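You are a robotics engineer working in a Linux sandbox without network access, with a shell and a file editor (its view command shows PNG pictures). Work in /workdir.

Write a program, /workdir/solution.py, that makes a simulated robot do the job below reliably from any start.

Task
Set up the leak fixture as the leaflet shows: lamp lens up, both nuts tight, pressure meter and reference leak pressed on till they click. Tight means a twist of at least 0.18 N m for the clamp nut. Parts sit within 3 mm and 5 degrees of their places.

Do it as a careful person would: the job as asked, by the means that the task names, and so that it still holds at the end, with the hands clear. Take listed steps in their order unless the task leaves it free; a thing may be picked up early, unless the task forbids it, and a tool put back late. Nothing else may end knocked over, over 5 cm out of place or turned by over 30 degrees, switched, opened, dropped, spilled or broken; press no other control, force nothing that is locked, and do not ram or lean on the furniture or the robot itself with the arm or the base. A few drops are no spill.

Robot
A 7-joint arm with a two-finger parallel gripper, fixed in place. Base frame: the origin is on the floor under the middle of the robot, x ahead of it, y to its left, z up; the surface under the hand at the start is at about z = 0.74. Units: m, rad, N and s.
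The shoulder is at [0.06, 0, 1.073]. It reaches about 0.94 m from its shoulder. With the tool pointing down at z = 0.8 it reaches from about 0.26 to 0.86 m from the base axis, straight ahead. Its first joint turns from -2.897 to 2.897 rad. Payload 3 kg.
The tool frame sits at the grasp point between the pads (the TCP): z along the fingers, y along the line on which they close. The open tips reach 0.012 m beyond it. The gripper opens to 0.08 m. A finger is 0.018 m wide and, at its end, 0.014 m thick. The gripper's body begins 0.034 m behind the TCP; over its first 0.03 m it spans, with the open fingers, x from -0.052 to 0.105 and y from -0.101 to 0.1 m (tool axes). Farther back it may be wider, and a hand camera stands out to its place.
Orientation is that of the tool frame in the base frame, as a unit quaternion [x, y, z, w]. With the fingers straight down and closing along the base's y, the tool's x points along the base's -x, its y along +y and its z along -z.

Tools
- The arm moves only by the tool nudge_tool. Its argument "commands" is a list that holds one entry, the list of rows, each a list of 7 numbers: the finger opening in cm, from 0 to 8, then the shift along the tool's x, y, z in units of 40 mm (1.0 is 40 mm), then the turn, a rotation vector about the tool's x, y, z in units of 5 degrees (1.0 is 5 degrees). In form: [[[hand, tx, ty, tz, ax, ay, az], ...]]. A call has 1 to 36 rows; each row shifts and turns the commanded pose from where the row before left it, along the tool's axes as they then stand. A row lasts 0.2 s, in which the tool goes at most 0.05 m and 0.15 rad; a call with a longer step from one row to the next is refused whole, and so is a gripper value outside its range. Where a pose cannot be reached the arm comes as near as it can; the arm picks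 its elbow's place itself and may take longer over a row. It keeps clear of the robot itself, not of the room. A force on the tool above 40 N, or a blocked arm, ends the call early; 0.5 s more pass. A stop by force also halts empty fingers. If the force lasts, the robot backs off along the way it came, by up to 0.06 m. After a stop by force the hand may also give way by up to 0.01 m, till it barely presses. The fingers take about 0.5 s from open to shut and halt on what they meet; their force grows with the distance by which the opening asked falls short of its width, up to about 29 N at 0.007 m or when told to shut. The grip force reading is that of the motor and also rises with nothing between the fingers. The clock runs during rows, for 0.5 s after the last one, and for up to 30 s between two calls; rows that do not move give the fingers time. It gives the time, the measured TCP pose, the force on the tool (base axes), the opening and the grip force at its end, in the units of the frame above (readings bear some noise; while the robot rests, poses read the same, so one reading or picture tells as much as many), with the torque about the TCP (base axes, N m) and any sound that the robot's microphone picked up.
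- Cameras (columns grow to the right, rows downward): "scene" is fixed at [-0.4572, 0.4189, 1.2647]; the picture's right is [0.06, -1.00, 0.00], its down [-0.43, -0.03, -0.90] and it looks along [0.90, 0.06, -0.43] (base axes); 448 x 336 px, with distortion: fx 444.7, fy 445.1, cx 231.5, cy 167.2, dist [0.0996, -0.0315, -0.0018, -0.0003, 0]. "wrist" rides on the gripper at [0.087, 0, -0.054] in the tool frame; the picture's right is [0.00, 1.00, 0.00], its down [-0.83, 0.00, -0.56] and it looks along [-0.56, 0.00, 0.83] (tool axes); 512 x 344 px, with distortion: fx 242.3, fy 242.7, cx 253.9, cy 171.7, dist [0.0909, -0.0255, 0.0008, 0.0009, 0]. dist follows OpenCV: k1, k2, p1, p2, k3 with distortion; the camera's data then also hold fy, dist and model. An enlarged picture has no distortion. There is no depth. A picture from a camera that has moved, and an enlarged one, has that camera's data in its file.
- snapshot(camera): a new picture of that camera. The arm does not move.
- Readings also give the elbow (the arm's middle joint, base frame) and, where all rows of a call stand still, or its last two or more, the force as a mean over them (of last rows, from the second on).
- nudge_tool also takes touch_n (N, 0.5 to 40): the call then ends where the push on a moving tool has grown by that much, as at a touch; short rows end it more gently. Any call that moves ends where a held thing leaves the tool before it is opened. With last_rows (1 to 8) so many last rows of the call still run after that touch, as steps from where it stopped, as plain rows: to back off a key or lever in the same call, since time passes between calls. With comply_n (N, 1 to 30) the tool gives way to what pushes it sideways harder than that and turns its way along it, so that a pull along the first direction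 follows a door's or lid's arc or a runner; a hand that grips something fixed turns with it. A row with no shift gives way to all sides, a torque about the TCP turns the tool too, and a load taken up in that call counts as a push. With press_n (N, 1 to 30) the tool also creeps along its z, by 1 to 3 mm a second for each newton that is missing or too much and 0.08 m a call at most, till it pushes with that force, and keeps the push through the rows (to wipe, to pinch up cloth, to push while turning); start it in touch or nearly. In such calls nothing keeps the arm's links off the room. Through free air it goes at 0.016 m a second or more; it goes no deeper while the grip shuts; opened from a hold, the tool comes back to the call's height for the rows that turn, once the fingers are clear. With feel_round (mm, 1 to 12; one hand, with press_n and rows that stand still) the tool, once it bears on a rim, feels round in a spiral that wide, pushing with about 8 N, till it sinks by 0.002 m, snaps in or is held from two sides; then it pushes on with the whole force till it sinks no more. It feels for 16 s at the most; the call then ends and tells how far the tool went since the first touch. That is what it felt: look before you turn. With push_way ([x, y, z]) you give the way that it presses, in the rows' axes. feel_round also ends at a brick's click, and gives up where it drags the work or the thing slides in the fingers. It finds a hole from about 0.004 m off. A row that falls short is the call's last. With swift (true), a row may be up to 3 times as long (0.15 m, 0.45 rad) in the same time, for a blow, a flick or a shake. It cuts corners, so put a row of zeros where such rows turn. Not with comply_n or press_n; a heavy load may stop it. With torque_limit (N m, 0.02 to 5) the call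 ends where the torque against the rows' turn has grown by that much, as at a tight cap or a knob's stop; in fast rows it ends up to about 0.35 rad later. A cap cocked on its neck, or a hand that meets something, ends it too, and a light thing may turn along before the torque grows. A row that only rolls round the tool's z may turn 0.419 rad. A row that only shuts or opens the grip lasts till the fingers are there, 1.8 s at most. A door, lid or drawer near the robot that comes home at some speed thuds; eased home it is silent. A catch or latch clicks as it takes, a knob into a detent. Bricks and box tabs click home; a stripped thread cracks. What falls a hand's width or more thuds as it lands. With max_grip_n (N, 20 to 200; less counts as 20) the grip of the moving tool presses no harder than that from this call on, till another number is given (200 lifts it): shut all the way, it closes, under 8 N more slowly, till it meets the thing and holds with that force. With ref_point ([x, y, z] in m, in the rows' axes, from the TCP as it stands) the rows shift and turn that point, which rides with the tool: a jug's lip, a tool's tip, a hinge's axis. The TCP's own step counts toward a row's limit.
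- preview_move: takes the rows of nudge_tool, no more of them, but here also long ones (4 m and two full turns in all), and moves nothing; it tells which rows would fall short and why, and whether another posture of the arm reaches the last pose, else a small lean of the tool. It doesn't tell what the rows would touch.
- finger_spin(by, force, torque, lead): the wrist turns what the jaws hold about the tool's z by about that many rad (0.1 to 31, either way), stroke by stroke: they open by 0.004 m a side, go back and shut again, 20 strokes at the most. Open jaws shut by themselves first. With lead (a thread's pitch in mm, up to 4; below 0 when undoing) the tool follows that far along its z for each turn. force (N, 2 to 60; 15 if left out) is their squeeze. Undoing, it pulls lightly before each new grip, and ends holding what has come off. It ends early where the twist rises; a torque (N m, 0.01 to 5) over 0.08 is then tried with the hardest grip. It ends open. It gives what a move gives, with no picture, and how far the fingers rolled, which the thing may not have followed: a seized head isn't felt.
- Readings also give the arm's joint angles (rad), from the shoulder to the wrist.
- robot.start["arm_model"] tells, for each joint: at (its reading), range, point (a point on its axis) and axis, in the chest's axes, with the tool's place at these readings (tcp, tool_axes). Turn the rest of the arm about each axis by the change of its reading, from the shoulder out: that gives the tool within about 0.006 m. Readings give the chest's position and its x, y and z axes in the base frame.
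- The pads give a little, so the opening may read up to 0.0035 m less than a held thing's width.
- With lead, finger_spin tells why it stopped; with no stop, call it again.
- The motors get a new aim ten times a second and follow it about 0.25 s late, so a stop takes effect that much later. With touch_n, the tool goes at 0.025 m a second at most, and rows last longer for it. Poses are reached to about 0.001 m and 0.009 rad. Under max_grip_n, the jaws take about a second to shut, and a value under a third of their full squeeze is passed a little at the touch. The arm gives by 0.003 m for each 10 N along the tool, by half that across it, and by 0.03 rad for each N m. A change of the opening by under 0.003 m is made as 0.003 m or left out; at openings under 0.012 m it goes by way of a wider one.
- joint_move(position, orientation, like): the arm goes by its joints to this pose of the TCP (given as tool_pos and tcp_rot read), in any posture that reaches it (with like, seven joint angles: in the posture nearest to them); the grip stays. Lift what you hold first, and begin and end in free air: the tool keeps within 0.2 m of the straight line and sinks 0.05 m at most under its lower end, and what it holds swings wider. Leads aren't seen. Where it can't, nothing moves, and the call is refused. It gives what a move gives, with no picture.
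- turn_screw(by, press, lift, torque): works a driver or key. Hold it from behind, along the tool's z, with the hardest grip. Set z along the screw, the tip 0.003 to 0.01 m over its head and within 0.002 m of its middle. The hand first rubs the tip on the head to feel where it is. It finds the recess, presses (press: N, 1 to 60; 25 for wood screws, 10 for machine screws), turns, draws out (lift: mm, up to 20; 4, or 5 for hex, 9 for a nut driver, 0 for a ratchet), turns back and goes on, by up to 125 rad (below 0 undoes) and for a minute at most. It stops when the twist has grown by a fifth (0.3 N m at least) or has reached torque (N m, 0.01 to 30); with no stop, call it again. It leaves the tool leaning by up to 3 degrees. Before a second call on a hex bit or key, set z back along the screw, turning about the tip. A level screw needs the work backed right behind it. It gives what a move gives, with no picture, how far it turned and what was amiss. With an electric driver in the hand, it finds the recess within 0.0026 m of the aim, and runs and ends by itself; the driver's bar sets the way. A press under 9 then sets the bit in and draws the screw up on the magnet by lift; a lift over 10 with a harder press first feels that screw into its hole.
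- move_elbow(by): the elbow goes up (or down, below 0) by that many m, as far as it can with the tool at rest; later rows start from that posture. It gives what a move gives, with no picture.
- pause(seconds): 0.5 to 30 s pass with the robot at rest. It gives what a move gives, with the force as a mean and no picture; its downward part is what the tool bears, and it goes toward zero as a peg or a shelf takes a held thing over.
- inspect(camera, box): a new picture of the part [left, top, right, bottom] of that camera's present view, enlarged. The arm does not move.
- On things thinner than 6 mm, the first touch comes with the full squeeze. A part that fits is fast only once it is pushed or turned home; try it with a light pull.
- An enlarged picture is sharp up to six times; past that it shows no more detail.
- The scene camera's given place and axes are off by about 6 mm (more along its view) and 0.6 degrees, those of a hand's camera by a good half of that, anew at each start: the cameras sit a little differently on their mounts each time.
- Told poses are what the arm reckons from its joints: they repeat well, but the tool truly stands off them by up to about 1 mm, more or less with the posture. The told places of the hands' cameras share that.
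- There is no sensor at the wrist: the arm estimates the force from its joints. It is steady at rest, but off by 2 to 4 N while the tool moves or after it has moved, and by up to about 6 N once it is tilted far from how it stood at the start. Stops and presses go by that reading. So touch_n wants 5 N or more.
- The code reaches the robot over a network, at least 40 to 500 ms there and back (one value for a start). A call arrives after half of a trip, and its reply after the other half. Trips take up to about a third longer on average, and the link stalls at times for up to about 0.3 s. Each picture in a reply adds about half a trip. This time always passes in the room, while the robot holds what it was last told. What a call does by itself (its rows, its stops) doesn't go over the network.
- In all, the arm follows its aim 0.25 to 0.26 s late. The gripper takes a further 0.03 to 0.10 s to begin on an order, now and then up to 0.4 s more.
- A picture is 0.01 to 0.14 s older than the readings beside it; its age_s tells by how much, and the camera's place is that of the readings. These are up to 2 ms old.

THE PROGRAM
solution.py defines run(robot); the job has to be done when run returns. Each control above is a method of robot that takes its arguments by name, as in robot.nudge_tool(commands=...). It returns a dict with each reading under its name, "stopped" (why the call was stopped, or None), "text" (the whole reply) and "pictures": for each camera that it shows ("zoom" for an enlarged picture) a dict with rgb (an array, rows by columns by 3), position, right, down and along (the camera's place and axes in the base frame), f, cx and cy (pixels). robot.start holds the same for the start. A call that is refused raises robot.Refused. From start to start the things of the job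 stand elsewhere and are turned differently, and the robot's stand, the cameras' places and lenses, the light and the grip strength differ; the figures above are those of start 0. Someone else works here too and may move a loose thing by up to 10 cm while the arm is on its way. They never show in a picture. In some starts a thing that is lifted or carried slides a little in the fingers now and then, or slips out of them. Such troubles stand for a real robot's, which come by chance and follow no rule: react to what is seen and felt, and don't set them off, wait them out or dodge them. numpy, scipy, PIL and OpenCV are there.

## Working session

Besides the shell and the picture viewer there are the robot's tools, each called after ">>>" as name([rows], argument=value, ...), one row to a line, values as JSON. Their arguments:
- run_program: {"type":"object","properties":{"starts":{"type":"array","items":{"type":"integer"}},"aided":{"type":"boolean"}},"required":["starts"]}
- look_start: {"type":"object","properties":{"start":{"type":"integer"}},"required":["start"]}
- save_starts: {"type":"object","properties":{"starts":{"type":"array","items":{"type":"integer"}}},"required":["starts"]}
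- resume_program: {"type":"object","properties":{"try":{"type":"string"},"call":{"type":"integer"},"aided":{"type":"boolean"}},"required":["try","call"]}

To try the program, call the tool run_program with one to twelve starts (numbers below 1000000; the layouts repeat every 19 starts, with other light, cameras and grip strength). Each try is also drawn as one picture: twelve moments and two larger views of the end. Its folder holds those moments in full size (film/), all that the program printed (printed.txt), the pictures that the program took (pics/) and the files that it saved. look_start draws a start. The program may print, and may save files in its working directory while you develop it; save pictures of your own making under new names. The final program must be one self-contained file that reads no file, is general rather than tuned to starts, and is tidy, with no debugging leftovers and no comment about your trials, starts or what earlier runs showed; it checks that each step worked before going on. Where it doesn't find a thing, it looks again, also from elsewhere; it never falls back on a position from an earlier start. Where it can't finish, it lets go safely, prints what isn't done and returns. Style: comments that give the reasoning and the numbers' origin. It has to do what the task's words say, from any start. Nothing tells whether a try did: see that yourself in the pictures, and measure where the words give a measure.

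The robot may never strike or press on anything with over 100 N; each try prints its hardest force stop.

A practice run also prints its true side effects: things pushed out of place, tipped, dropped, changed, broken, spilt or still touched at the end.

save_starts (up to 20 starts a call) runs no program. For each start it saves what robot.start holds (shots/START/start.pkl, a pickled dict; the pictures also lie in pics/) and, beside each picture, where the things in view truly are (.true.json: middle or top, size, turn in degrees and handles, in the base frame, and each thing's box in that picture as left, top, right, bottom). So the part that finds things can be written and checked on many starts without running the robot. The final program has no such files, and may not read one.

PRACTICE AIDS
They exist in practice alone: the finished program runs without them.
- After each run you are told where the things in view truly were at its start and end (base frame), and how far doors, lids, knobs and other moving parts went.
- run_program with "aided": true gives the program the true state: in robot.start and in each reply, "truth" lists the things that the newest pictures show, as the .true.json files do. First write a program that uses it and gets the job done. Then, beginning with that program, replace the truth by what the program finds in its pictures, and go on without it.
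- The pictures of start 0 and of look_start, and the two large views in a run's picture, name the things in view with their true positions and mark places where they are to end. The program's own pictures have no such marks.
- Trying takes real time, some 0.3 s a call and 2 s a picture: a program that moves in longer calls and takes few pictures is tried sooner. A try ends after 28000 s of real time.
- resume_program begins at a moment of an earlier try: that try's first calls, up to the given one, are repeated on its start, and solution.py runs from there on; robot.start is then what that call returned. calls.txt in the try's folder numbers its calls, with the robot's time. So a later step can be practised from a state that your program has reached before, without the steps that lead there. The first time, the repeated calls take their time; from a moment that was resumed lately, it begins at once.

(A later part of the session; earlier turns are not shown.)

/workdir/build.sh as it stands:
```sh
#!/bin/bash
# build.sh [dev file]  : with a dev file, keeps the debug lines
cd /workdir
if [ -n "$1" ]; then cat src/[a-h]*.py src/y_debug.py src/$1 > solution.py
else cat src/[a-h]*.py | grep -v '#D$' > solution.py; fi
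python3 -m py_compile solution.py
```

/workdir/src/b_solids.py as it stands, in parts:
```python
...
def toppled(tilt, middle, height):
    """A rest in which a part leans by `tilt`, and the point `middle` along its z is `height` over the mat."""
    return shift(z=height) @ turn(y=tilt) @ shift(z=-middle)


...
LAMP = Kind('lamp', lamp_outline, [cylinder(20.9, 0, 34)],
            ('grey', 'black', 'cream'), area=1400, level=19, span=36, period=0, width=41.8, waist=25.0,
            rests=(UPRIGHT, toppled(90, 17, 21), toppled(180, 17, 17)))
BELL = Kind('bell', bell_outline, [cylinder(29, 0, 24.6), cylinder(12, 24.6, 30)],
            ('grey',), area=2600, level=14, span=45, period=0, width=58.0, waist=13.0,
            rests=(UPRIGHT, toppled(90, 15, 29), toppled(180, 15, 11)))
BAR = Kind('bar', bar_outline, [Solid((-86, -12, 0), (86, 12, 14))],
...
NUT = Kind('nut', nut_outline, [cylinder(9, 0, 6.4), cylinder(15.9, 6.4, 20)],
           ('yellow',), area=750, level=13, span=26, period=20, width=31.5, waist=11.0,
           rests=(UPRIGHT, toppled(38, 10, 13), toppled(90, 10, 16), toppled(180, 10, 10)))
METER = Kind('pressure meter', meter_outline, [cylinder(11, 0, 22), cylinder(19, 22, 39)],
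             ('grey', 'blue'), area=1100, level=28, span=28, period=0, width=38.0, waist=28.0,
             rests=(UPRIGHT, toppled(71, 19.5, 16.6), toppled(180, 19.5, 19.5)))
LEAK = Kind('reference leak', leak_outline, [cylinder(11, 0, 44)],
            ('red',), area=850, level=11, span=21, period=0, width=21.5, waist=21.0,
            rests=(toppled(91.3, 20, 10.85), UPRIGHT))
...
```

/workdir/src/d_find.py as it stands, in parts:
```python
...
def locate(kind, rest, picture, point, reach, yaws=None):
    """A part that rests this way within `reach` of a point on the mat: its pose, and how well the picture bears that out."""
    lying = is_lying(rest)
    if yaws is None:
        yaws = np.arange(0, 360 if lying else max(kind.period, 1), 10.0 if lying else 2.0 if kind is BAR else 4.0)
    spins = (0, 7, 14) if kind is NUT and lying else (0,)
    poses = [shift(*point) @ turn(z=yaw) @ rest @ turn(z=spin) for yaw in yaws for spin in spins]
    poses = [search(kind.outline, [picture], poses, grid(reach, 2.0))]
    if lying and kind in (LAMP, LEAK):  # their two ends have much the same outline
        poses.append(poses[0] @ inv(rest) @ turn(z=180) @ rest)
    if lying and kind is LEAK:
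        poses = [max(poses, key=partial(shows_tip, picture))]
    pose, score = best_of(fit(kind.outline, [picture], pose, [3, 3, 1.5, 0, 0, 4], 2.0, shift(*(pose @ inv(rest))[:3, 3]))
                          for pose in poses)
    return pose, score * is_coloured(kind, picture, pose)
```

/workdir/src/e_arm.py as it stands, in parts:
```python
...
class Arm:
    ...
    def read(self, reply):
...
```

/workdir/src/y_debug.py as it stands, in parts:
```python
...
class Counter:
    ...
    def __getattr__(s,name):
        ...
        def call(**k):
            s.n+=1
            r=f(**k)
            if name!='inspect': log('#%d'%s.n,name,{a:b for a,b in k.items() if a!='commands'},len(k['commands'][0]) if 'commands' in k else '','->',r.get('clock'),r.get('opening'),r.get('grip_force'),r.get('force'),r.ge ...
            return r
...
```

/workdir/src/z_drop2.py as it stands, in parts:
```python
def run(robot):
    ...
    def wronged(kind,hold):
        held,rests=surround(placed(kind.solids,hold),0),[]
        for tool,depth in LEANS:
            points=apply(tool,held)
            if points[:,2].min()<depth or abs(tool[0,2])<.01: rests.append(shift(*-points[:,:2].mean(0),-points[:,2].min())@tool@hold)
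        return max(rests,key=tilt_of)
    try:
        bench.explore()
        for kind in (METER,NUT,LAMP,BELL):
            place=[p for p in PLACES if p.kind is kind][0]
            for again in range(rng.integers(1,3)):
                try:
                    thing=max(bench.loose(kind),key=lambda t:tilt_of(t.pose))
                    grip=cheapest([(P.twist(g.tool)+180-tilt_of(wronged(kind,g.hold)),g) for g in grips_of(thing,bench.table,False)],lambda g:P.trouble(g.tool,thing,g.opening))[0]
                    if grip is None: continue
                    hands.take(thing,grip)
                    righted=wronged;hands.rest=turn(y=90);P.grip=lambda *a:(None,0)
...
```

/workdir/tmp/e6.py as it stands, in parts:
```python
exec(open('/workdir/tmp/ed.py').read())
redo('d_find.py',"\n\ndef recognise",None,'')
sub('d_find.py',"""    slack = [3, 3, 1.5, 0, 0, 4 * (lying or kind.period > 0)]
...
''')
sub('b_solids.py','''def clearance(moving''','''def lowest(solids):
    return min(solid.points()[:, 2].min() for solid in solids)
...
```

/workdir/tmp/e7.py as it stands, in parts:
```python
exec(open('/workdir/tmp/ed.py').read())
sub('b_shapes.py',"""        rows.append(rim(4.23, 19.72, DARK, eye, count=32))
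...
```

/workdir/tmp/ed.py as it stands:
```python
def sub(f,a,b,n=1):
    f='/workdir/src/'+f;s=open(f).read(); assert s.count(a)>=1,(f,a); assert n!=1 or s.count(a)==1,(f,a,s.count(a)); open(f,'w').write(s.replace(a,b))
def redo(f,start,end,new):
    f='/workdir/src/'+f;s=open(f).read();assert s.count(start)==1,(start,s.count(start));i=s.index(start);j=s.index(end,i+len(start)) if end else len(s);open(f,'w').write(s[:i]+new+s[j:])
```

```bash
cd /workdir && python3 - <<'EOF'
exec(open('/workdir/tmp/ed.py').read())
sub('y_debug.py',"'q4',r.get('joint angles',[0]*7)[3],","'Q',*np.round(r.get('joint angles',[0]*7),2),'EQ',")
sub('d_find.py',"if lying and kind in (LAMP, LEAK):","if lying and kind in (LAMP, BELL, LEAK):")
sub('b_solids.py',"toppled(90, 15, 29)","toppled(90, 12.6, 29)")
sub('z_drop2.py',"for kind in (METER,NUT,LAMP,BELL):","for kind in (METER,NUT):")
EOF
./build.sh z_drop2.py
```

```text
(no output)
```

>>> run_program(starts=[9])

```text
start 9: the program ran to its end; ended at 221 s after 157 calls; force stops 0; side effects: none; picture: runs/043_start9/film.png
truly, at the start (base frame, m): nylon nest middle [0.2, 0.648, 0.758], turned -83.0 degrees; seal ring middle [0.18, 0.784, 0.755], turned 167.0 degrees; deck lamp middle [0.321, 0.746, 0.757], turned 149.0 degrees; test bell middle [0.533, 0.671, 0.755], turned -103.0 degrees; clamp bar middle [0.679, 0.237, 0.747], turned -116.0 degrees; pressure meter middle [0.518, 0.33, 0.759], turned 40.0 degrees; reference leak middle [0.618, 0.383, 0.751], turned 59.0 degrees; clamp nut middle [0.457, 0.299, 0.75], turned 175.0 degrees; clamp nut middle [0.36, 0.398, 0.75], turned -97.0 degrees
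truly, at the end (base frame, m): nylon nest middle [0.2, 0.648, 0.758], turned -83.0 degrees; seal ring middle [0.18, 0.784, 0.755], turned 167.0 degrees; deck lamp middle [0.321, 0.746, 0.757], turned 149.0 degrees; test bell middle [0.533, 0.671, 0.755], turned -103.0 degrees; clamp bar middle [0.679, 0.237, 0.747], turned -116.0 degrees; pressure meter middle [0.57, 0.28, 0.759], turned -41.0 degrees; reference leak middle [0.618, 0.383, 0.751], turned 59.0 degrees; clamp nut middle [0.466, 0.222, 0.75], turned 105.0 degrees; clamp nut middle [0.36, 0.398, 0.75], turned -97.0 degrees
```

```bash
cd /workdir && grep " Q " runs/043_start9/log.txt | awk '{for(i=1;i<=NF;i++) if($i=="Q") print $2,$(i+1),$(i+2),$(i+3),$(i+4),$(i+5),$(i+6)}' | awk '{k=int($2*4)" "int($3*4)" "int($4*4); if(k!=p) printf "%s | ", $0; p=k}'; echo; grep -v "closed\|rest" runs/043_start9/dbg.txt | cut -c1-110 | sed 's/\[.*\]  *\([0-9.]*\)$/\1/; s/pressure //' | awk '{$1=int($1)}1' | tr '\n' ';'
```

```text
#2 0.96 -0.06 -0.25 2.02 -0.01 1.39 | #7 1.13 0.3 -0.16 1.57 0.04 1.49 | #18 1.37 0.29 0.13 1.57 -0.03 1.5 | #20 0.84 0.31 -0.39 1.56 0.1 1.5 | #24 0.82 0.92 -0.26 1.31 0.12 1.72 | #27 0.81 0.97 -0.24 1.3 0.13 1.68 | #28 0.8 1.02 -0.23 1.28 0.13 1.65 | #34 -0.16 0.58 0.74 2.19 1.8 -0.03 | #42 0.48 0.07 0.03 2.11 -0.0 1.18 | #46 0.27 0.41 0.23 2.31 0.35 0.24 | #49 0.29 0.5 0.22 2.3 0.37 0.15 | #56 0.25 0.88 0.04 1.47 0.62 1.58 | #65 0.47 0.1 0.04 2.06 -0.0 1.18 | #68 0.48 0.38 0.19 2.63 0.13 -0.3 | #71 0.48 0.5 0.18 2.59 0.12 -0.38 | #78 1.85 0.84 -0.99 2.3 -0.17 0.7 | #83 1.73 0.91 -0.87 2.2 -0.16 0.76 | #87 1.77 0.82 -0.93 2.23 -0.21 0.8 | #88 2.31 0.39 -1.83 2.28 0.37 1.2 | #92 2.45 -0.73 -2.09 2.39 -0.44 0.52 | #95 2.54 -0.77 -2.21 2.39 -0.48 0.4 | #96 2.6 -0.82 -2.29 2.36 -0.52 0.36 | #101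 2.86 -1.04 -1.95 2.19 -1.59 1.78 | #111 2.26 -1.29 -1.31 2.2 -1.04 1.76 | #115 2.08 -1.4 -1.84 2.52 -2.05 0.98 | #124 2.78 -1.24 -1.93 1.85 -1.06 1.99 | #128 2.8 -1.3 -1.99 1.83 -1.11 1.94 | #129 2.81 -1.31 -2.0 1.82 -1.12 1.92 | #132 2.78 -1.24 -1.94 1.85 -1.06 1.97 | #133 2.16 -1.12 -1.35 2.22 -0.94 1.62 | #136 1.83 -1.42 -1.91 2.62 -1.99 0.78 | #139 1.87 -1.44 -2.01 2.58 -2.12 0.74 | #145 2.47 -1.33 -1.92 1.85 -0.69 1.63 | #150 2.5 -1.37 -1.98 1.83 -0.74 1.57 | #151 2.51 -1.38 -2.0 1.82 -0.75 1.56 | #154 2.48 -1.32 -1.93 1.85 -0.7 1.6 | #155 2.14 -1.08 -1.35 2.22 -0.91 1.59 | 
2 fixture 0.84;27 gauge meter 1.0;35 aside 79;51 STATE meter [71];51 plan meter False (15, 180) 0 6 r 570;56 gauge meter 0.93;64 aside 1;72 hold 1.0 [-0.9 0.1 2. 0. 3.6 0. ];84 STATE meter [0];88 gauge nut 1.0;95 hold 0.97 [-0.4 0.1 0.6 2. -0.7 4.7];95 aside 74;103 hold 1.0 [-1.1 0.2 0.8 4.3 -0.7 9.9];125 gauge nut 0.7;132 hold 0.66 [-1. -0.2 1.3 -4.3 1.1 -0.2];132 aside 164;152 STATE nut [0, 180];152 plan nut False (25, 0) 0 163 r 483;158 gauge nut 1.0;164 hold 0.81 [ 0.6 -0.2 -0.8 -1.9 -1.4 -3.7];164 aside 107;190 STATE nut [0, 90];190 plan nut False (30, 180) 0 34 r 449;194 gauge nut 0.95;201 aside 14;220 STATE nut [0, 0];
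```

```bash
cd /workdir && wc -l src/*.py && cat build.sh && cat src/e_arm.py
```

```text
    76 src/a_geom.py
   217 src/b_shapes.py
   165 src/b_solids.py
   187 src/c_fit.py
   116 src/d_find.py
   235 src/e_arm.py
   278 src/f_bench.py
   219 src/g_plan.py
   331 src/h_job.py
    52 src/h_run.py
    73 src/y_debug.py
    26 src/z_cal.py
    33 src/z_cal2.py
     6 src/z_dev.py
    54 src/z_drop.py
    39 src/z_drop2.py
     5 src/z_full.py
    30 src/z_survey.py
     6 src/z_t.py
  2148 total
#!/bin/bash
# build.sh [dev file]  : with a dev file, keeps the debug lines
cd /workdir
if [ -n "$1" ]; then cat src/[a-h]*.py src/y_debug.py src/$1 > solution.py
else cat src/[a-h]*.py | grep -v '#D$' > solution.py; fi
python3 -m py_compile solution.py


# ---------------------------------------------------------------------------
# The arm.
# ---------------------------------------------------------------------------

FINGERS_DOWN = np.diag([-1.0, 1.0, -1.0, 1.0])
PITCH = 1.25  # of the M8 studs
GIVE = 0.3  # mm per newton along the tool, half of it across (from the robot's description)


def hand(facing, pitch=0.0):
    """Fingers down, the camera looking toward a bearing; pitch swings the fingers that way and the camera down."""
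    return turn(z=facing) @ turn(y=-pitch) @ FINGERS_DOWN


def raised(pose, height):
    return shift(z=height) @ pose


def joined(row):
    """The pose of a position, a lean and a bearing."""
    return shift(*row[:3]) @ turn(*row[3:6]) @ hand(row[6])


def lengths(steps):
    """Of steps in position, lean and bearing. A row may go 50 mm and 8.6 degrees; a degree counts as 4 mm."""
    swing = np.linalg.norm(steps[..., 3:6], axis=-1) + np.abs(steps[..., 6])
    return np.maximum(np.linalg.norm(steps[..., :3], axis=-1), 4 * swing)


class Trouble(Exception):
    """A step went wrong in a way that calls for looking again and starting it over."""


class Failure(Exception):
    """The job can't be finished."""


class Arm:
    def __init__(self, robot):
        self.robot = robot
        self.clicked = False
        self.read(robot.start)
        self.aim = self.pose  # rows add up on the commanded pose, not on the measured one
        self.jaws = 80.0
        model = robot.start['arm_model']
        self.zero_pose, self.zero_joints = self.pose, np.array(model['at'])
        self.limits = np.array(model['range'])
        self.axes = unit(np.array(model['axis']))
        self.pivots = 1000 * (np.array(model['point']) + robot.start['chest position'])
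        self.shoulder = self.pivots[0]
        self.lens = robot.start['pictures']['wrist']
        self.scene = robot.start['pictures']['scene']  #D
        self.camera = inv(self.pose) @ camera_pose(self.lens)  # as told, in the tool frame
        self.camera_samples = []
        self.mount = np.eye(4)  # from the told camera to the true one
        self.mount_doubt = 5.0

    def read(self, reply):
        self.pose = shift(*(1000 * np.array(reply['tool_pos'])))
        self.pose[:3, :3] = Rotation.from_quat(reply['tcp_rot']).as_matrix()
        self.joints = np.array(reply['joint angles'])
        self.opening = 1000 * reply['opening']
        self.force = np.array(reply['force'])
        self.clicked |= any(line.startswith('heard') and ('snap' in line or 'click' in line)
                            for line in reply.get('text', '').splitlines())
        self.reply = reply
        return reply

    # -- kinematics

    def chain(self, joints):
        """The tool's pose, and each joint's pivot and axis, at these joint angles."""
        turns = Rotation.from_rotvec(self.axes * (joints - self.zero_joints)[:, None]).as_matrix()
        pose, pivots, axes = np.eye(4), [], []
        for rotation, pivot, axis in zip(turns, self.pivots, self.axes):
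            pivots.append(pose[:3, :3] @ pivot + pose[:3, 3])
            axes.append(pose[:3, :3] @ axis)
            link = np.eye(4)
            link[:3, :3], link[:3, 3] = rotation, pivot - rotation @ pivot
            pose = pose @ link
        return pose @ self.zero_pose, np.array(pivots), np.array(axes)

    def outward(self, point):
        return bearing(point - self.shoulder)

    def radius(self, point):
        return np.linalg.norm((point - self.shoulder)[:2])

    def split(self, pose):
        """A tool pose as position, lean and bearing, the bearing counted the way that the last joint can turn."""
        across = np.cross(-UP, pose[:3, 2])
        lean = unit(across) * np.degrees(np.arctan2(np.linalg.norm(across), -pose[2, 2]))
        middle = self.outward(pose[:3, 3]) - np.degrees(self.limits[6].mean())
        facing = middle + wrap(bearing(-(turn(*-lean) @ pose)[:3, 0]) - middle)
        return np.r_[pose[:3, 3], lean, facing]

    def posture(self, pose, margin=0.12):
        """Joint angles for a pose with the elbow up, or None if one is within `margin` rad of a limit."""
        out = self.outward(pose[:3, 3])
        joints = np.array([np.radians(out), 0.5, 0.0, 1.7, 0.0, 0.9, np.radians(out - self.split(pose)[6])])
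        for _ in range(40):
            tool, pivots, axes = self.chain(joints)
            twist = Rotation.from_matrix(pose[:3, :3] @ tool[:3, :3].T).as_rotvec()
            error = np.r_[pose[:3, 3] - tool[:3, 3], 300 * twist]  # a radian weighs as 300 mm
            if np.linalg.norm(error) < 0.5:
                inside = (joints > self.limits[:, 0] + margin) & (joints < self.limits[:, 1] - margin)
                return joints if inside.all() else None
            slopes = np.hstack([np.cross(axes, tool[:3, 3] - pivots), 300 * axes]).T
            slopes[:, 2] *= 0.3  # spare the third joint, which swings the elbow sideways
            change = slopes.T @ np.linalg.solve(slopes @ slopes.T + 25 * np.eye(6), error)
            change[2] *= 0.3
            joints = joints + change / max(1.0, np.abs(change).max() / 0.4)
            joints[3] = max(joints[3], 0.55)  # the elbow is straight at 0.47 rad and loses control near there
        return None

    # -- moving

    def between(self, start, goal, spacing):
        """Poses along the straight way between two, as `split` gives them; a degree counts as 4 mm."""
        a, b = self.split(start), self.split(goal)
        return np.linspace(a, b, int(lengths(b - a) / spacing) + 2)

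    def nudge(self, poses, **options):
        """One call, a row for each pose. True if the tool got to the last one."""
        rows, last = [], self.aim
        for pose in poses:
            rows.append([self.jaws / 10, *(six_of(inv(last) @ pose) / [40, 40, 40, 5, 5, 5]).tolist()])
            last = pose
        reply = self.read(self.robot.nudge_tool(commands=[rows], **options))
        # The commanded pose is not told, and stops and presses shift it. Where the tool is farther
        # from its aim than friction and load explain, take the aim to be where the tool is.
        error = six_of(inv(last) @ self.pose)
        off, askew = np.linalg.norm(error[:3]) - GIVE * np.linalg.norm(self.force), np.linalg.norm(error[3:])
        self.aim = self.pose if reply['stopped'] or off > 1.2 or askew > 1.2 else last
        if self.aim is not last: log('stop', error.round(1), self.force)  #D
        if 'left the tool' in (reply['stopped'] or ''):
            raise Trouble('it slipped out of the fingers')
        return not reply['stopped'] and off < 8 and askew < 4

    def follow(self, path, pace, **options):
        """Go along a path of `split` poses, at most `pace` mm a row, easing in and out."""
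        along = np.r_[0, np.cumsum(lengths(np.diff(path, axis=0)))]
        count = int(1.3 * along[-1] / pace) + 1
        even = np.arange(1, count + 1) / count
        marks = along[-1] * (even - 0.3 * np.sin(2 * np.pi * even) / (2 * np.pi))
        poses = [joined(row) for row in np.transpose([np.interp(marks, along, column) for column in path.T])]
        return all(self.nudge(poses[k:k + 36], **options) for k in range(0, count, 36))

    def move(self, goal, pace=32.0, **options):
        return self.follow(self.between(self.aim, goal, 1e4), pace, **options)

    def unbend(self):
        """At full stretch the elbow may pass through straight, and rows can't bring it back from there."""
        if self.joints[3] < 0.52:
            goal = shift(*50 * (UP - heading(self.outward(self.pose[:3, 3])))) @ self.pose
            like = self.posture(goal)
            self.read(self.robot.joint_move(position=(goal[:3, 3] / 1000).tolist(),
                                            orientation=Rotation.from_matrix(goal[:3, :3]).as_quat().tolist(),
                                            like=(self.joints if like is None else like).tolist()))
            self.aim = self.pose

    def line_up(self, goal, tolerance, tries):
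        """Friction leaves the tool up to 1 mm off its aim, differently after each move. Aim past the
        goal by the error, till that is within the tolerances along the base's axes."""
        for _ in range(tries):
            self.look(self.pose[None, :3, 3])
            error = (goal - self.pose)[:3, 3]
            log('line_up', error.round(2))  #D
            if np.linalg.norm(error / tolerance) < 1:
                return
            self.move(shift(*error) @ self.aim)

    def press(self, newtons, distance):
        """Creep down by up to about this far till the tool pushes with a force, giving way sideways to what guides it."""
        for rows in (int(distance / 3) + 6, 8, 8):  # it goes some 3 mm a row
            self.nudge([self.aim] * rows, press_n=newtons, push_way=(-UP @ self.aim[:3, :3]).tolist(), comply_n=5)
            if not self.reply['stopped']:  # the aim has crept on, and stays ahead by what the arm gives
                along = self.pose[:3, 2] * (self.pose[:3, 2] @ self.force)
                self.aim = shift(*-GIVE * (self.force + along) / 2) @ self.pose
            if self.force[2] > 0.7 * newtons:
                return

    def spin(self, torque):
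        """Screw on with the fingers, following the thread. Gives how far they rolled, and whether the torque was reached."""
        reply = self.read(self.robot.finger_spin(by=31, force=15, torque=torque, lead=PITCH))
        self.aim, self.jaws = self.pose, self.opening
        return reply['fingers rolled'], 'rose to the torque' in (reply['stopped'] or '')

    def unload(self):
        """Take the aim back to where the tool stands, so that it doesn't spring forward when the jaws open."""
        self.move(self.pose, 8.0)

    def set_jaws(self, opening, **options):
        self.jaws = float(np.clip(opening, 0, 80))
        self.nudge([self.aim], **options)

    # -- looking

    def look(self, points=None):
        """A picture enlarged round these points, or the whole view. It also tells the tool's pose
        to 0.1 mm, which is finer than the readings do."""
        size = np.array(self.lens['rgb'].shape[1::-1], float)
        middle, half = size / 2, size / 2
        if points is not None:
            local = apply(inv(self.pose @ self.camera @ self.mount), points)
            flat = local[:, :2] / np.maximum(local[:, 2:], 20.0)
            flat *= 1 + self.lens['dist'][0] * np.minimum(np.sum(flat ** 2, 1, keepdims=True), 1.0)
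            pixels = np.clip(flat * self.lens['f'] + [self.lens['cx'], self.lens['cy']], 0, size)
            half = size / 2 * np.clip(np.max(np.ptp(pixels, axis=0) / size), 0.2, 1.0)
            middle = np.clip((pixels.min(0) + pixels.max(0)) / 2, half, size - half)
        box = np.clip(np.round([middle - half, middle + half]), 0, size).astype(int).ravel().tolist()
        data = self.robot.inspect(camera='wrist', box=box)['pictures']['zoom']
        if len(self.camera_samples) < 8:  # the readings' noise averages out of the camera's told place
            self.camera_samples.append(six_of(inv(self.pose) @ camera_pose(data)))
            self.camera = step(np.mean(self.camera_samples, 0))
        self.pose = camera_pose(data) @ inv(self.camera)
        picture = Picture(data, self.pose, self.opening)
        picture.correct(self.mount, self.mount_doubt)
        return picture

    def calibrate(self):
        """Find how the camera sits on the hand from where it shows the fingers. True if they were clear to see."""
        pictures = []
        for _ in range(2):
            pictures.append(self.look(apply(self.pose, box_corners([[-9, -60, -24], [9, 60, 14]]))))
            pictures[-1].clear[:] = 1
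        outline = finger_outline(self.opening)
        # The mount is said to be off by 3 to 4 mm and a third of a degree.
        x, score = solve(lambda eye: outline, pictures, lambda x: [inv(self.camera @ step(x))] * 2,
                         [4, 4, 4, 0.5, 0.5, 0.5], [9, 7, 5, 3, 2, 1, 0.6, 0.4, 0.4])
        if score > 0.75:
            self.mount, self.mount_doubt = step(x), 1.2
        return score > 0.75
```

```bash
cd /workdir && cat src/g_plan.py
```

```text
# ---------------------------------------------------------------------------
# Choosing how to hold a part. The hand points straight down where it can, and
# leans to reach far, to stand up what lies, or to keep clear of something.
# ---------------------------------------------------------------------------

PAD = 8.0      # the pads bear from 5 to 11 mm beyond the TCP, and the tips touch at 13
SPARE = 14.0   # the jaws open this much wider than the part
DRAG = 12.0    # the ring is drawn this far over the side of its rest, to make room for the inner finger
PITCHES = (0, 15, 25, -15, -25, -35, -45)  # beyond these the camera or the black box meets the mat
# Attitudes of the hand, and how far under the TCP the mat has to be to leave it 7 mm and the fingers 1 mm.
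LEANS = [(tool, min(lowest(placed(HAND, tool)) - 7, lowest(placed(fingers(0, 0), tool)) - 1))
         for tool in (hand(0, pitch) for pitch in range(-60, 41, 2))]


@dataclass(eq=False)
class Place:
    name: str
    kind: Kind
    seat: np.ndarray   # in the fixture's frame
    lead: float        # this far above that, the part first meets its guides
    play: float = 0.0  # the fingers may stop short by this much, for it slides home by itself


NUT_PLACES = (Place('nut on the blue side', NUT, shift(x=-POST_X, z=STUD_TOP - 9), 9.0),  # where the thread begins
              Place('nut on the red side', NUT, shift(x=POST_X, z=STUD_TOP - 9), 9.0))
PLACES = (Place('nest', NEST, shift(z=PLATE_TOP), DOWEL_TOP - PLATE_TOP),
          Place('seal ring', RING, shift(z=PLATE_TOP + NEST_DECK), NEST_TOP - NEST_DECK, 12.0),
          Place('lamp', LAMP, shift(z=PLATE_TOP + NEST_FLOOR), NEST_TOP - NEST_FLOOR, 10.0),
          Place('bell', BELL, shift(z=PLATE_TOP + NEST_DECK + RING_HEIGHT), 19.0),
          Place('bar', BAR, shift(z=BAR_SEAT), STUD_TOP - BAR_SEAT),
          *NUT_PLACES,
          Place('pressure meter', METER, shift(-PORT_X, PORT_Y, PORT_TOP), NIPPLE_TOP - PORT_TOP),
          Place('reference leak', LEAK, shift(PORT_X, PORT_Y, PORT_TOP), NIPPLE_TOP - PORT_TOP))


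@dataclass(eq=False)
class Grip:
    tool: np.ndarray
    hold: np.ndarray  # the part's pose in the tool frame, once the jaws have shut on it
    opening: float
    family: tuple     # the grips of a family differ only by a turn that leaves the part looking the same
    cost: float
    skew: float = 0.0
    drag: tuple = (0.0, 0.0, 0.0)  # the open fingers shift the part this far before they shut


def cheapest(options, judge):
    """Of pairs of cost and option, the one that costs least once `judge` has added to that."""
    winner, least = None, np.inf
    for cost, option in sorted(options, key=lambda pair: pair[0]):
        if cost >= least:
            break
        cost += judge(option)
        if cost < least:
            winner, least = option, cost
    return winner, least


def dip(pitch):
    """How far the lowest corner of the fingers lies under the middle between the pads."""
    return 5 * np.cos(np.radians(pitch)) + 9 * np.sin(np.radians(abs(pitch)))


def ring_grips(ring):
    """One finger inside the wall and one outside: deep, with the wall drawn over free air, or just by the tips.
    Over free air the outer finger may also go lower than the inner one, which gives more reach."""
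    for facing, side, pitch in itertools.product(range(0, 360, 15), (1, -1), PITCHES[:5]):
        wall = shift(*27.0 * side * hand(facing)[:3, 1])
        for height, roll, drag, cost in ((RING.waist, 0, DRAG, 0), (RING.waist, 12, DRAG, 8), (dip(pitch) + 0.6, 0, 0, 30)):
            square = ring.pose @ wall @ shift(z=height) @ hand(facing, pitch)  # the pads turn the wall square to them
            aside = drag * unit((square - ring.pose)[:3, 3] * [1, 1, 0])
            yield Grip(shift(*aside) @ square @ turn(x=side * roll) @ shift(z=-PAD), shift(z=PAD) @ inv(square) @ ring.pose,
                       13.0, (side, pitch, drag), cost + abs(pitch) / 3, drag=aside)


def grips_of(thing, table, awry):
    """The ways to take a part. With `awry`, also those in which the jaws turn it as they shut."""
    kind, frame = thing.kind, thing.waist()
    floor = max(table, lowest(thing.solids()) + NEST_DECK * (kind is NEST))
    is_oblong = kind is BAR or is_lying(thing.pose)
    most = {LEAK: 45, BAR: 30}.get(kind, 0) * (awry and is_oblong)
    for facing, pitch, skew in itertools.product((0, 180) if is_oblong else range(0, 360, 10),
                                                 PITCHES + (30, -50) * thing.has_tumbled(), range(-most, most + 1, 15)):
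        opening = kind.width / np.cos(np.radians(skew)) + 18 * np.tan(np.radians(abs(skew))) + SPARE
        middle = raised(frame, max(0.0, floor + 1.7 + dip(pitch) - frame[2, 3]))
        attitude = hand(facing, pitch) @ shift(z=-PAD)
        if opening <= 80:
            yield Grip(middle @ turn(z=skew) @ attitude, inv(middle @ attitude) @ thing.pose, opening,
                       (pitch, facing % 180 if kind is NEST else facing * is_oblong), abs(pitch) / 3 + abs(skew) / 2, skew)


def righted(kind, hold):
    """How to set down a held part that has tumbled: as nearly upright as the hand can lean without meeting the mat.
    From taking to letting go that makes some 80 degrees, so what is upside down takes two goes."""
    held, rests = surround(placed(kind.solids, hold), 0), []
    for tool, depth in LEANS:
        points = apply(tool, held)
        if points[:, 2].min() < depth or abs(tool[0, 2]) < 0.01:
            rests.append(shift(*-points[:, :2].mean(0), -points[:, 2].min()) @ tool @ hold)
    return min(rests, key=tilt_of)


class Planner:
    def __init__(self, bench):
        self.bench, self.arm = bench, bench.arm
        self.tried = []  # the poses of earlier grips: one that has to be made again has not served

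    def staleness(self, tool):
        changes = [six_of(inv(other) @ tool) for other in self.tried]
        return 15 * sum(np.linalg.norm(change[:3]) < 10 and np.linalg.norm(change[3:]) < 12 for change in changes)

    def twist(self, tool):
        """It costs a little to turn the hand away from the middle of the last joint's range."""
        return abs(self.arm.split(tool)[6] - self.arm.outward(tool[:3, 3])) / 40

    def trouble(self, tool, thing, opening, play=0.0):
        """What a pose for taking or letting go costs in lack of room and in stretch."""
        joints = self.arm.posture(tool)
        room = -np.inf if joints is None else self.bench.room(tool, thing.kind.width, opening, thing, play)
        if room <= 5.5:
            return np.inf
        # With the elbow at 1 rad the arm has 25 mm of reach left, at 0.75 rad only 7 mm.
        return 15 - room + 30 * max(0.0, 1.0 - joints[3]) + 100 * max(0.0, 0.75 - joints[3])

    def delivery(self, thing, hold, place):
        """The turn about the upright with which a part so held best goes on its seat, or None, and its cost."""
        seat = raised(self.bench.seat(place), place.lead * (thing.kind is RING))
        others = self.bench.solids(but=thing)

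        def judge(yaw):
            tool = seat @ turn(z=yaw) @ inv(hold)
            cost = self.trouble(tool, thing, thing.kind.width + 10, place.play)
            if cost == np.inf:
                return cost
            points = apply(raised(seat, place.lead), surround(thing.kind.solids, 0)[::5])
            return cost + 30 * hidden(points, (raised(tool, place.lead) @ self.arm.camera)[:3, 3], others).mean()

        yaws = (0, 180) if thing.kind.period == 180 else range(0, 360, 8)
        return cheapest([(self.twist(seat @ turn(z=yaw) @ inv(hold)), yaw) for yaw in yaws], judge)

    def grip(self, thing, place=None):
        """The best way to take a part so that it can go straight to this place, or to take it at all."""
        deliveries = {}
        if place is not None and thing.has_tumbled():
            return None, np.inf

        def judge(grip):
            if deliveries.get(grip.family) == np.inf:
                return np.inf
            cost = self.trouble(grip.tool, thing, grip.opening)
            if cost == np.inf or clearance(HAND, placed(thing.kind.solids, grip.hold), 5.0) < 5:
                return np.inf
            if grip.skew and clearance(placed(thing.kind.solids, grip.tool @ grip.hold),
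                                       self.bench.solids(but=thing), 5.0) < 5:
                return np.inf
            if place is not None and grip.family not in deliveries:
                deliveries[grip.family] = self.delivery(thing, grip.hold, place)[1]
            if thing.has_tumbled() and grip.family not in deliveries:
                deliveries[grip.family] = 1.5 * tilt_of(righted(thing.kind, grip.hold))
            return cost + deliveries.get(grip.family, 0.0)

        grips = ring_grips(thing) if thing.kind is RING else grips_of(thing, self.bench.table, place is None)
        return cheapest([(grip.cost + self.twist(grip.tool) + self.staleness(grip.tool), grip) for grip in grips], judge)

    def draw(self, thing):
        """A pose with the shut fingertips on a part's top, and the shift that brings the part within reach."""
        out, others = self.arm.outward(thing.middle()), self.bench.solids(but=thing)
        top = np.r_[thing.middle()[:2], surround(thing.solids(), 0)[:, 2].max()] - 3 * heading(out)
        tools = [shift(*top + dip(pitch) * UP) @ hand(out + 180 * (pitch < 0) + aside, pitch) @ shift(z=-PAD)
                 for pitch in (25, 30, 35, -35, -45) for aside in (0, 8, -8, 15, -15, 22, -22)]
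        tool = cheapest([(0, tool) for tool in tools], lambda tool: self.trouble(tool, thing, 0.0))[0]

        def judge(way):
            room = min(clearance(placed(thing.solids(), shift(*part * way)), others, 30.0) for part in (0.33, 0.67, 1))
            return 30 - room + self.trouble(shift(*way) @ tool, thing, 0.0) if room > 4 else np.inf

        ways = [-length * heading(out + aside) for length in (40, 60, 80, 100) for aside in range(-45, 46, 15)]
        way = None if tool is None else cheapest([(self.arm.radius(top + way) / 2, way) for way in ways], judge)[0]
        if way is None:
            raise Failure(f'the {thing.kind.name} is out of reach')
        return tool, way

    def spare_spot(self, thing, hold, rest, place):
        """A pose on the bare mat in which the held part can be set down, and then taken as its place needs."""
        arm, bench, held = self.arm, self.bench, thing.pose
        size = max(solid.half.max() for solid in thing.kind.solids)
        disc = grid(size + 20, 10.0)
        out = arm.outward(bench.fixture[:3, 3])
        spots = [arm.shoulder * [1, 1, 0] + bench.table * UP + radius * heading(out + aside)
                 for radius in range(440, 701, 20) for aside in range(-40, 41, 3)]
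        others = bench.solids(but=thing)
        spots = [spot for spot in spots if min(solid.distance(spot[None] + 10 * UP) for solid in others) > size + 45]
        # The way there is shorter, and lower, if it doesn't lead over the fixture.
        plate = placed(FIXTURE, bench.fixture)[0]
        spots.sort(key=lambda spot: np.linalg.norm(spot - held[:3, 3])
                   + 200 * (plate.distance(np.linspace(spot, np.r_[held[:2, 3], spot[2]], 20)) < size))

        def judge(pose):
            cost = self.trouble(pose @ inv(hold), thing, thing.kind.width + 10, max(place.play, 4.0))
            if cost < np.inf and (thing.kind.period == 180 or is_lying(rest)):
                thing.pose = pose
                cost += np.clip(self.grip(thing, None if thing.has_tumbled() else place)[1] - 25, 0, 100)
                thing.pose = held
            return cost

        tried, best, least = [], None, np.inf
        for spot in spots:
            if len(tried) > 12 or least < 15:
                break
            if all(np.linalg.norm(spot - other) > 45 for other in tried) and bench.is_bare(spot + disc):
                tried.append(spot)
                poses = [shift(*spot) @ turn(z=yaw) @ rest for yaw in range(0, 360, 30)]
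                pose, cost = cheapest([(self.twist(pose @ inv(hold)), pose) for pose in poses], judge)
                best, least = (pose, cost) if cost < least else (best, least)
        if best is None:
            raise Failure(f'there is no room to set the {thing.kind.name} down')
        return best
```

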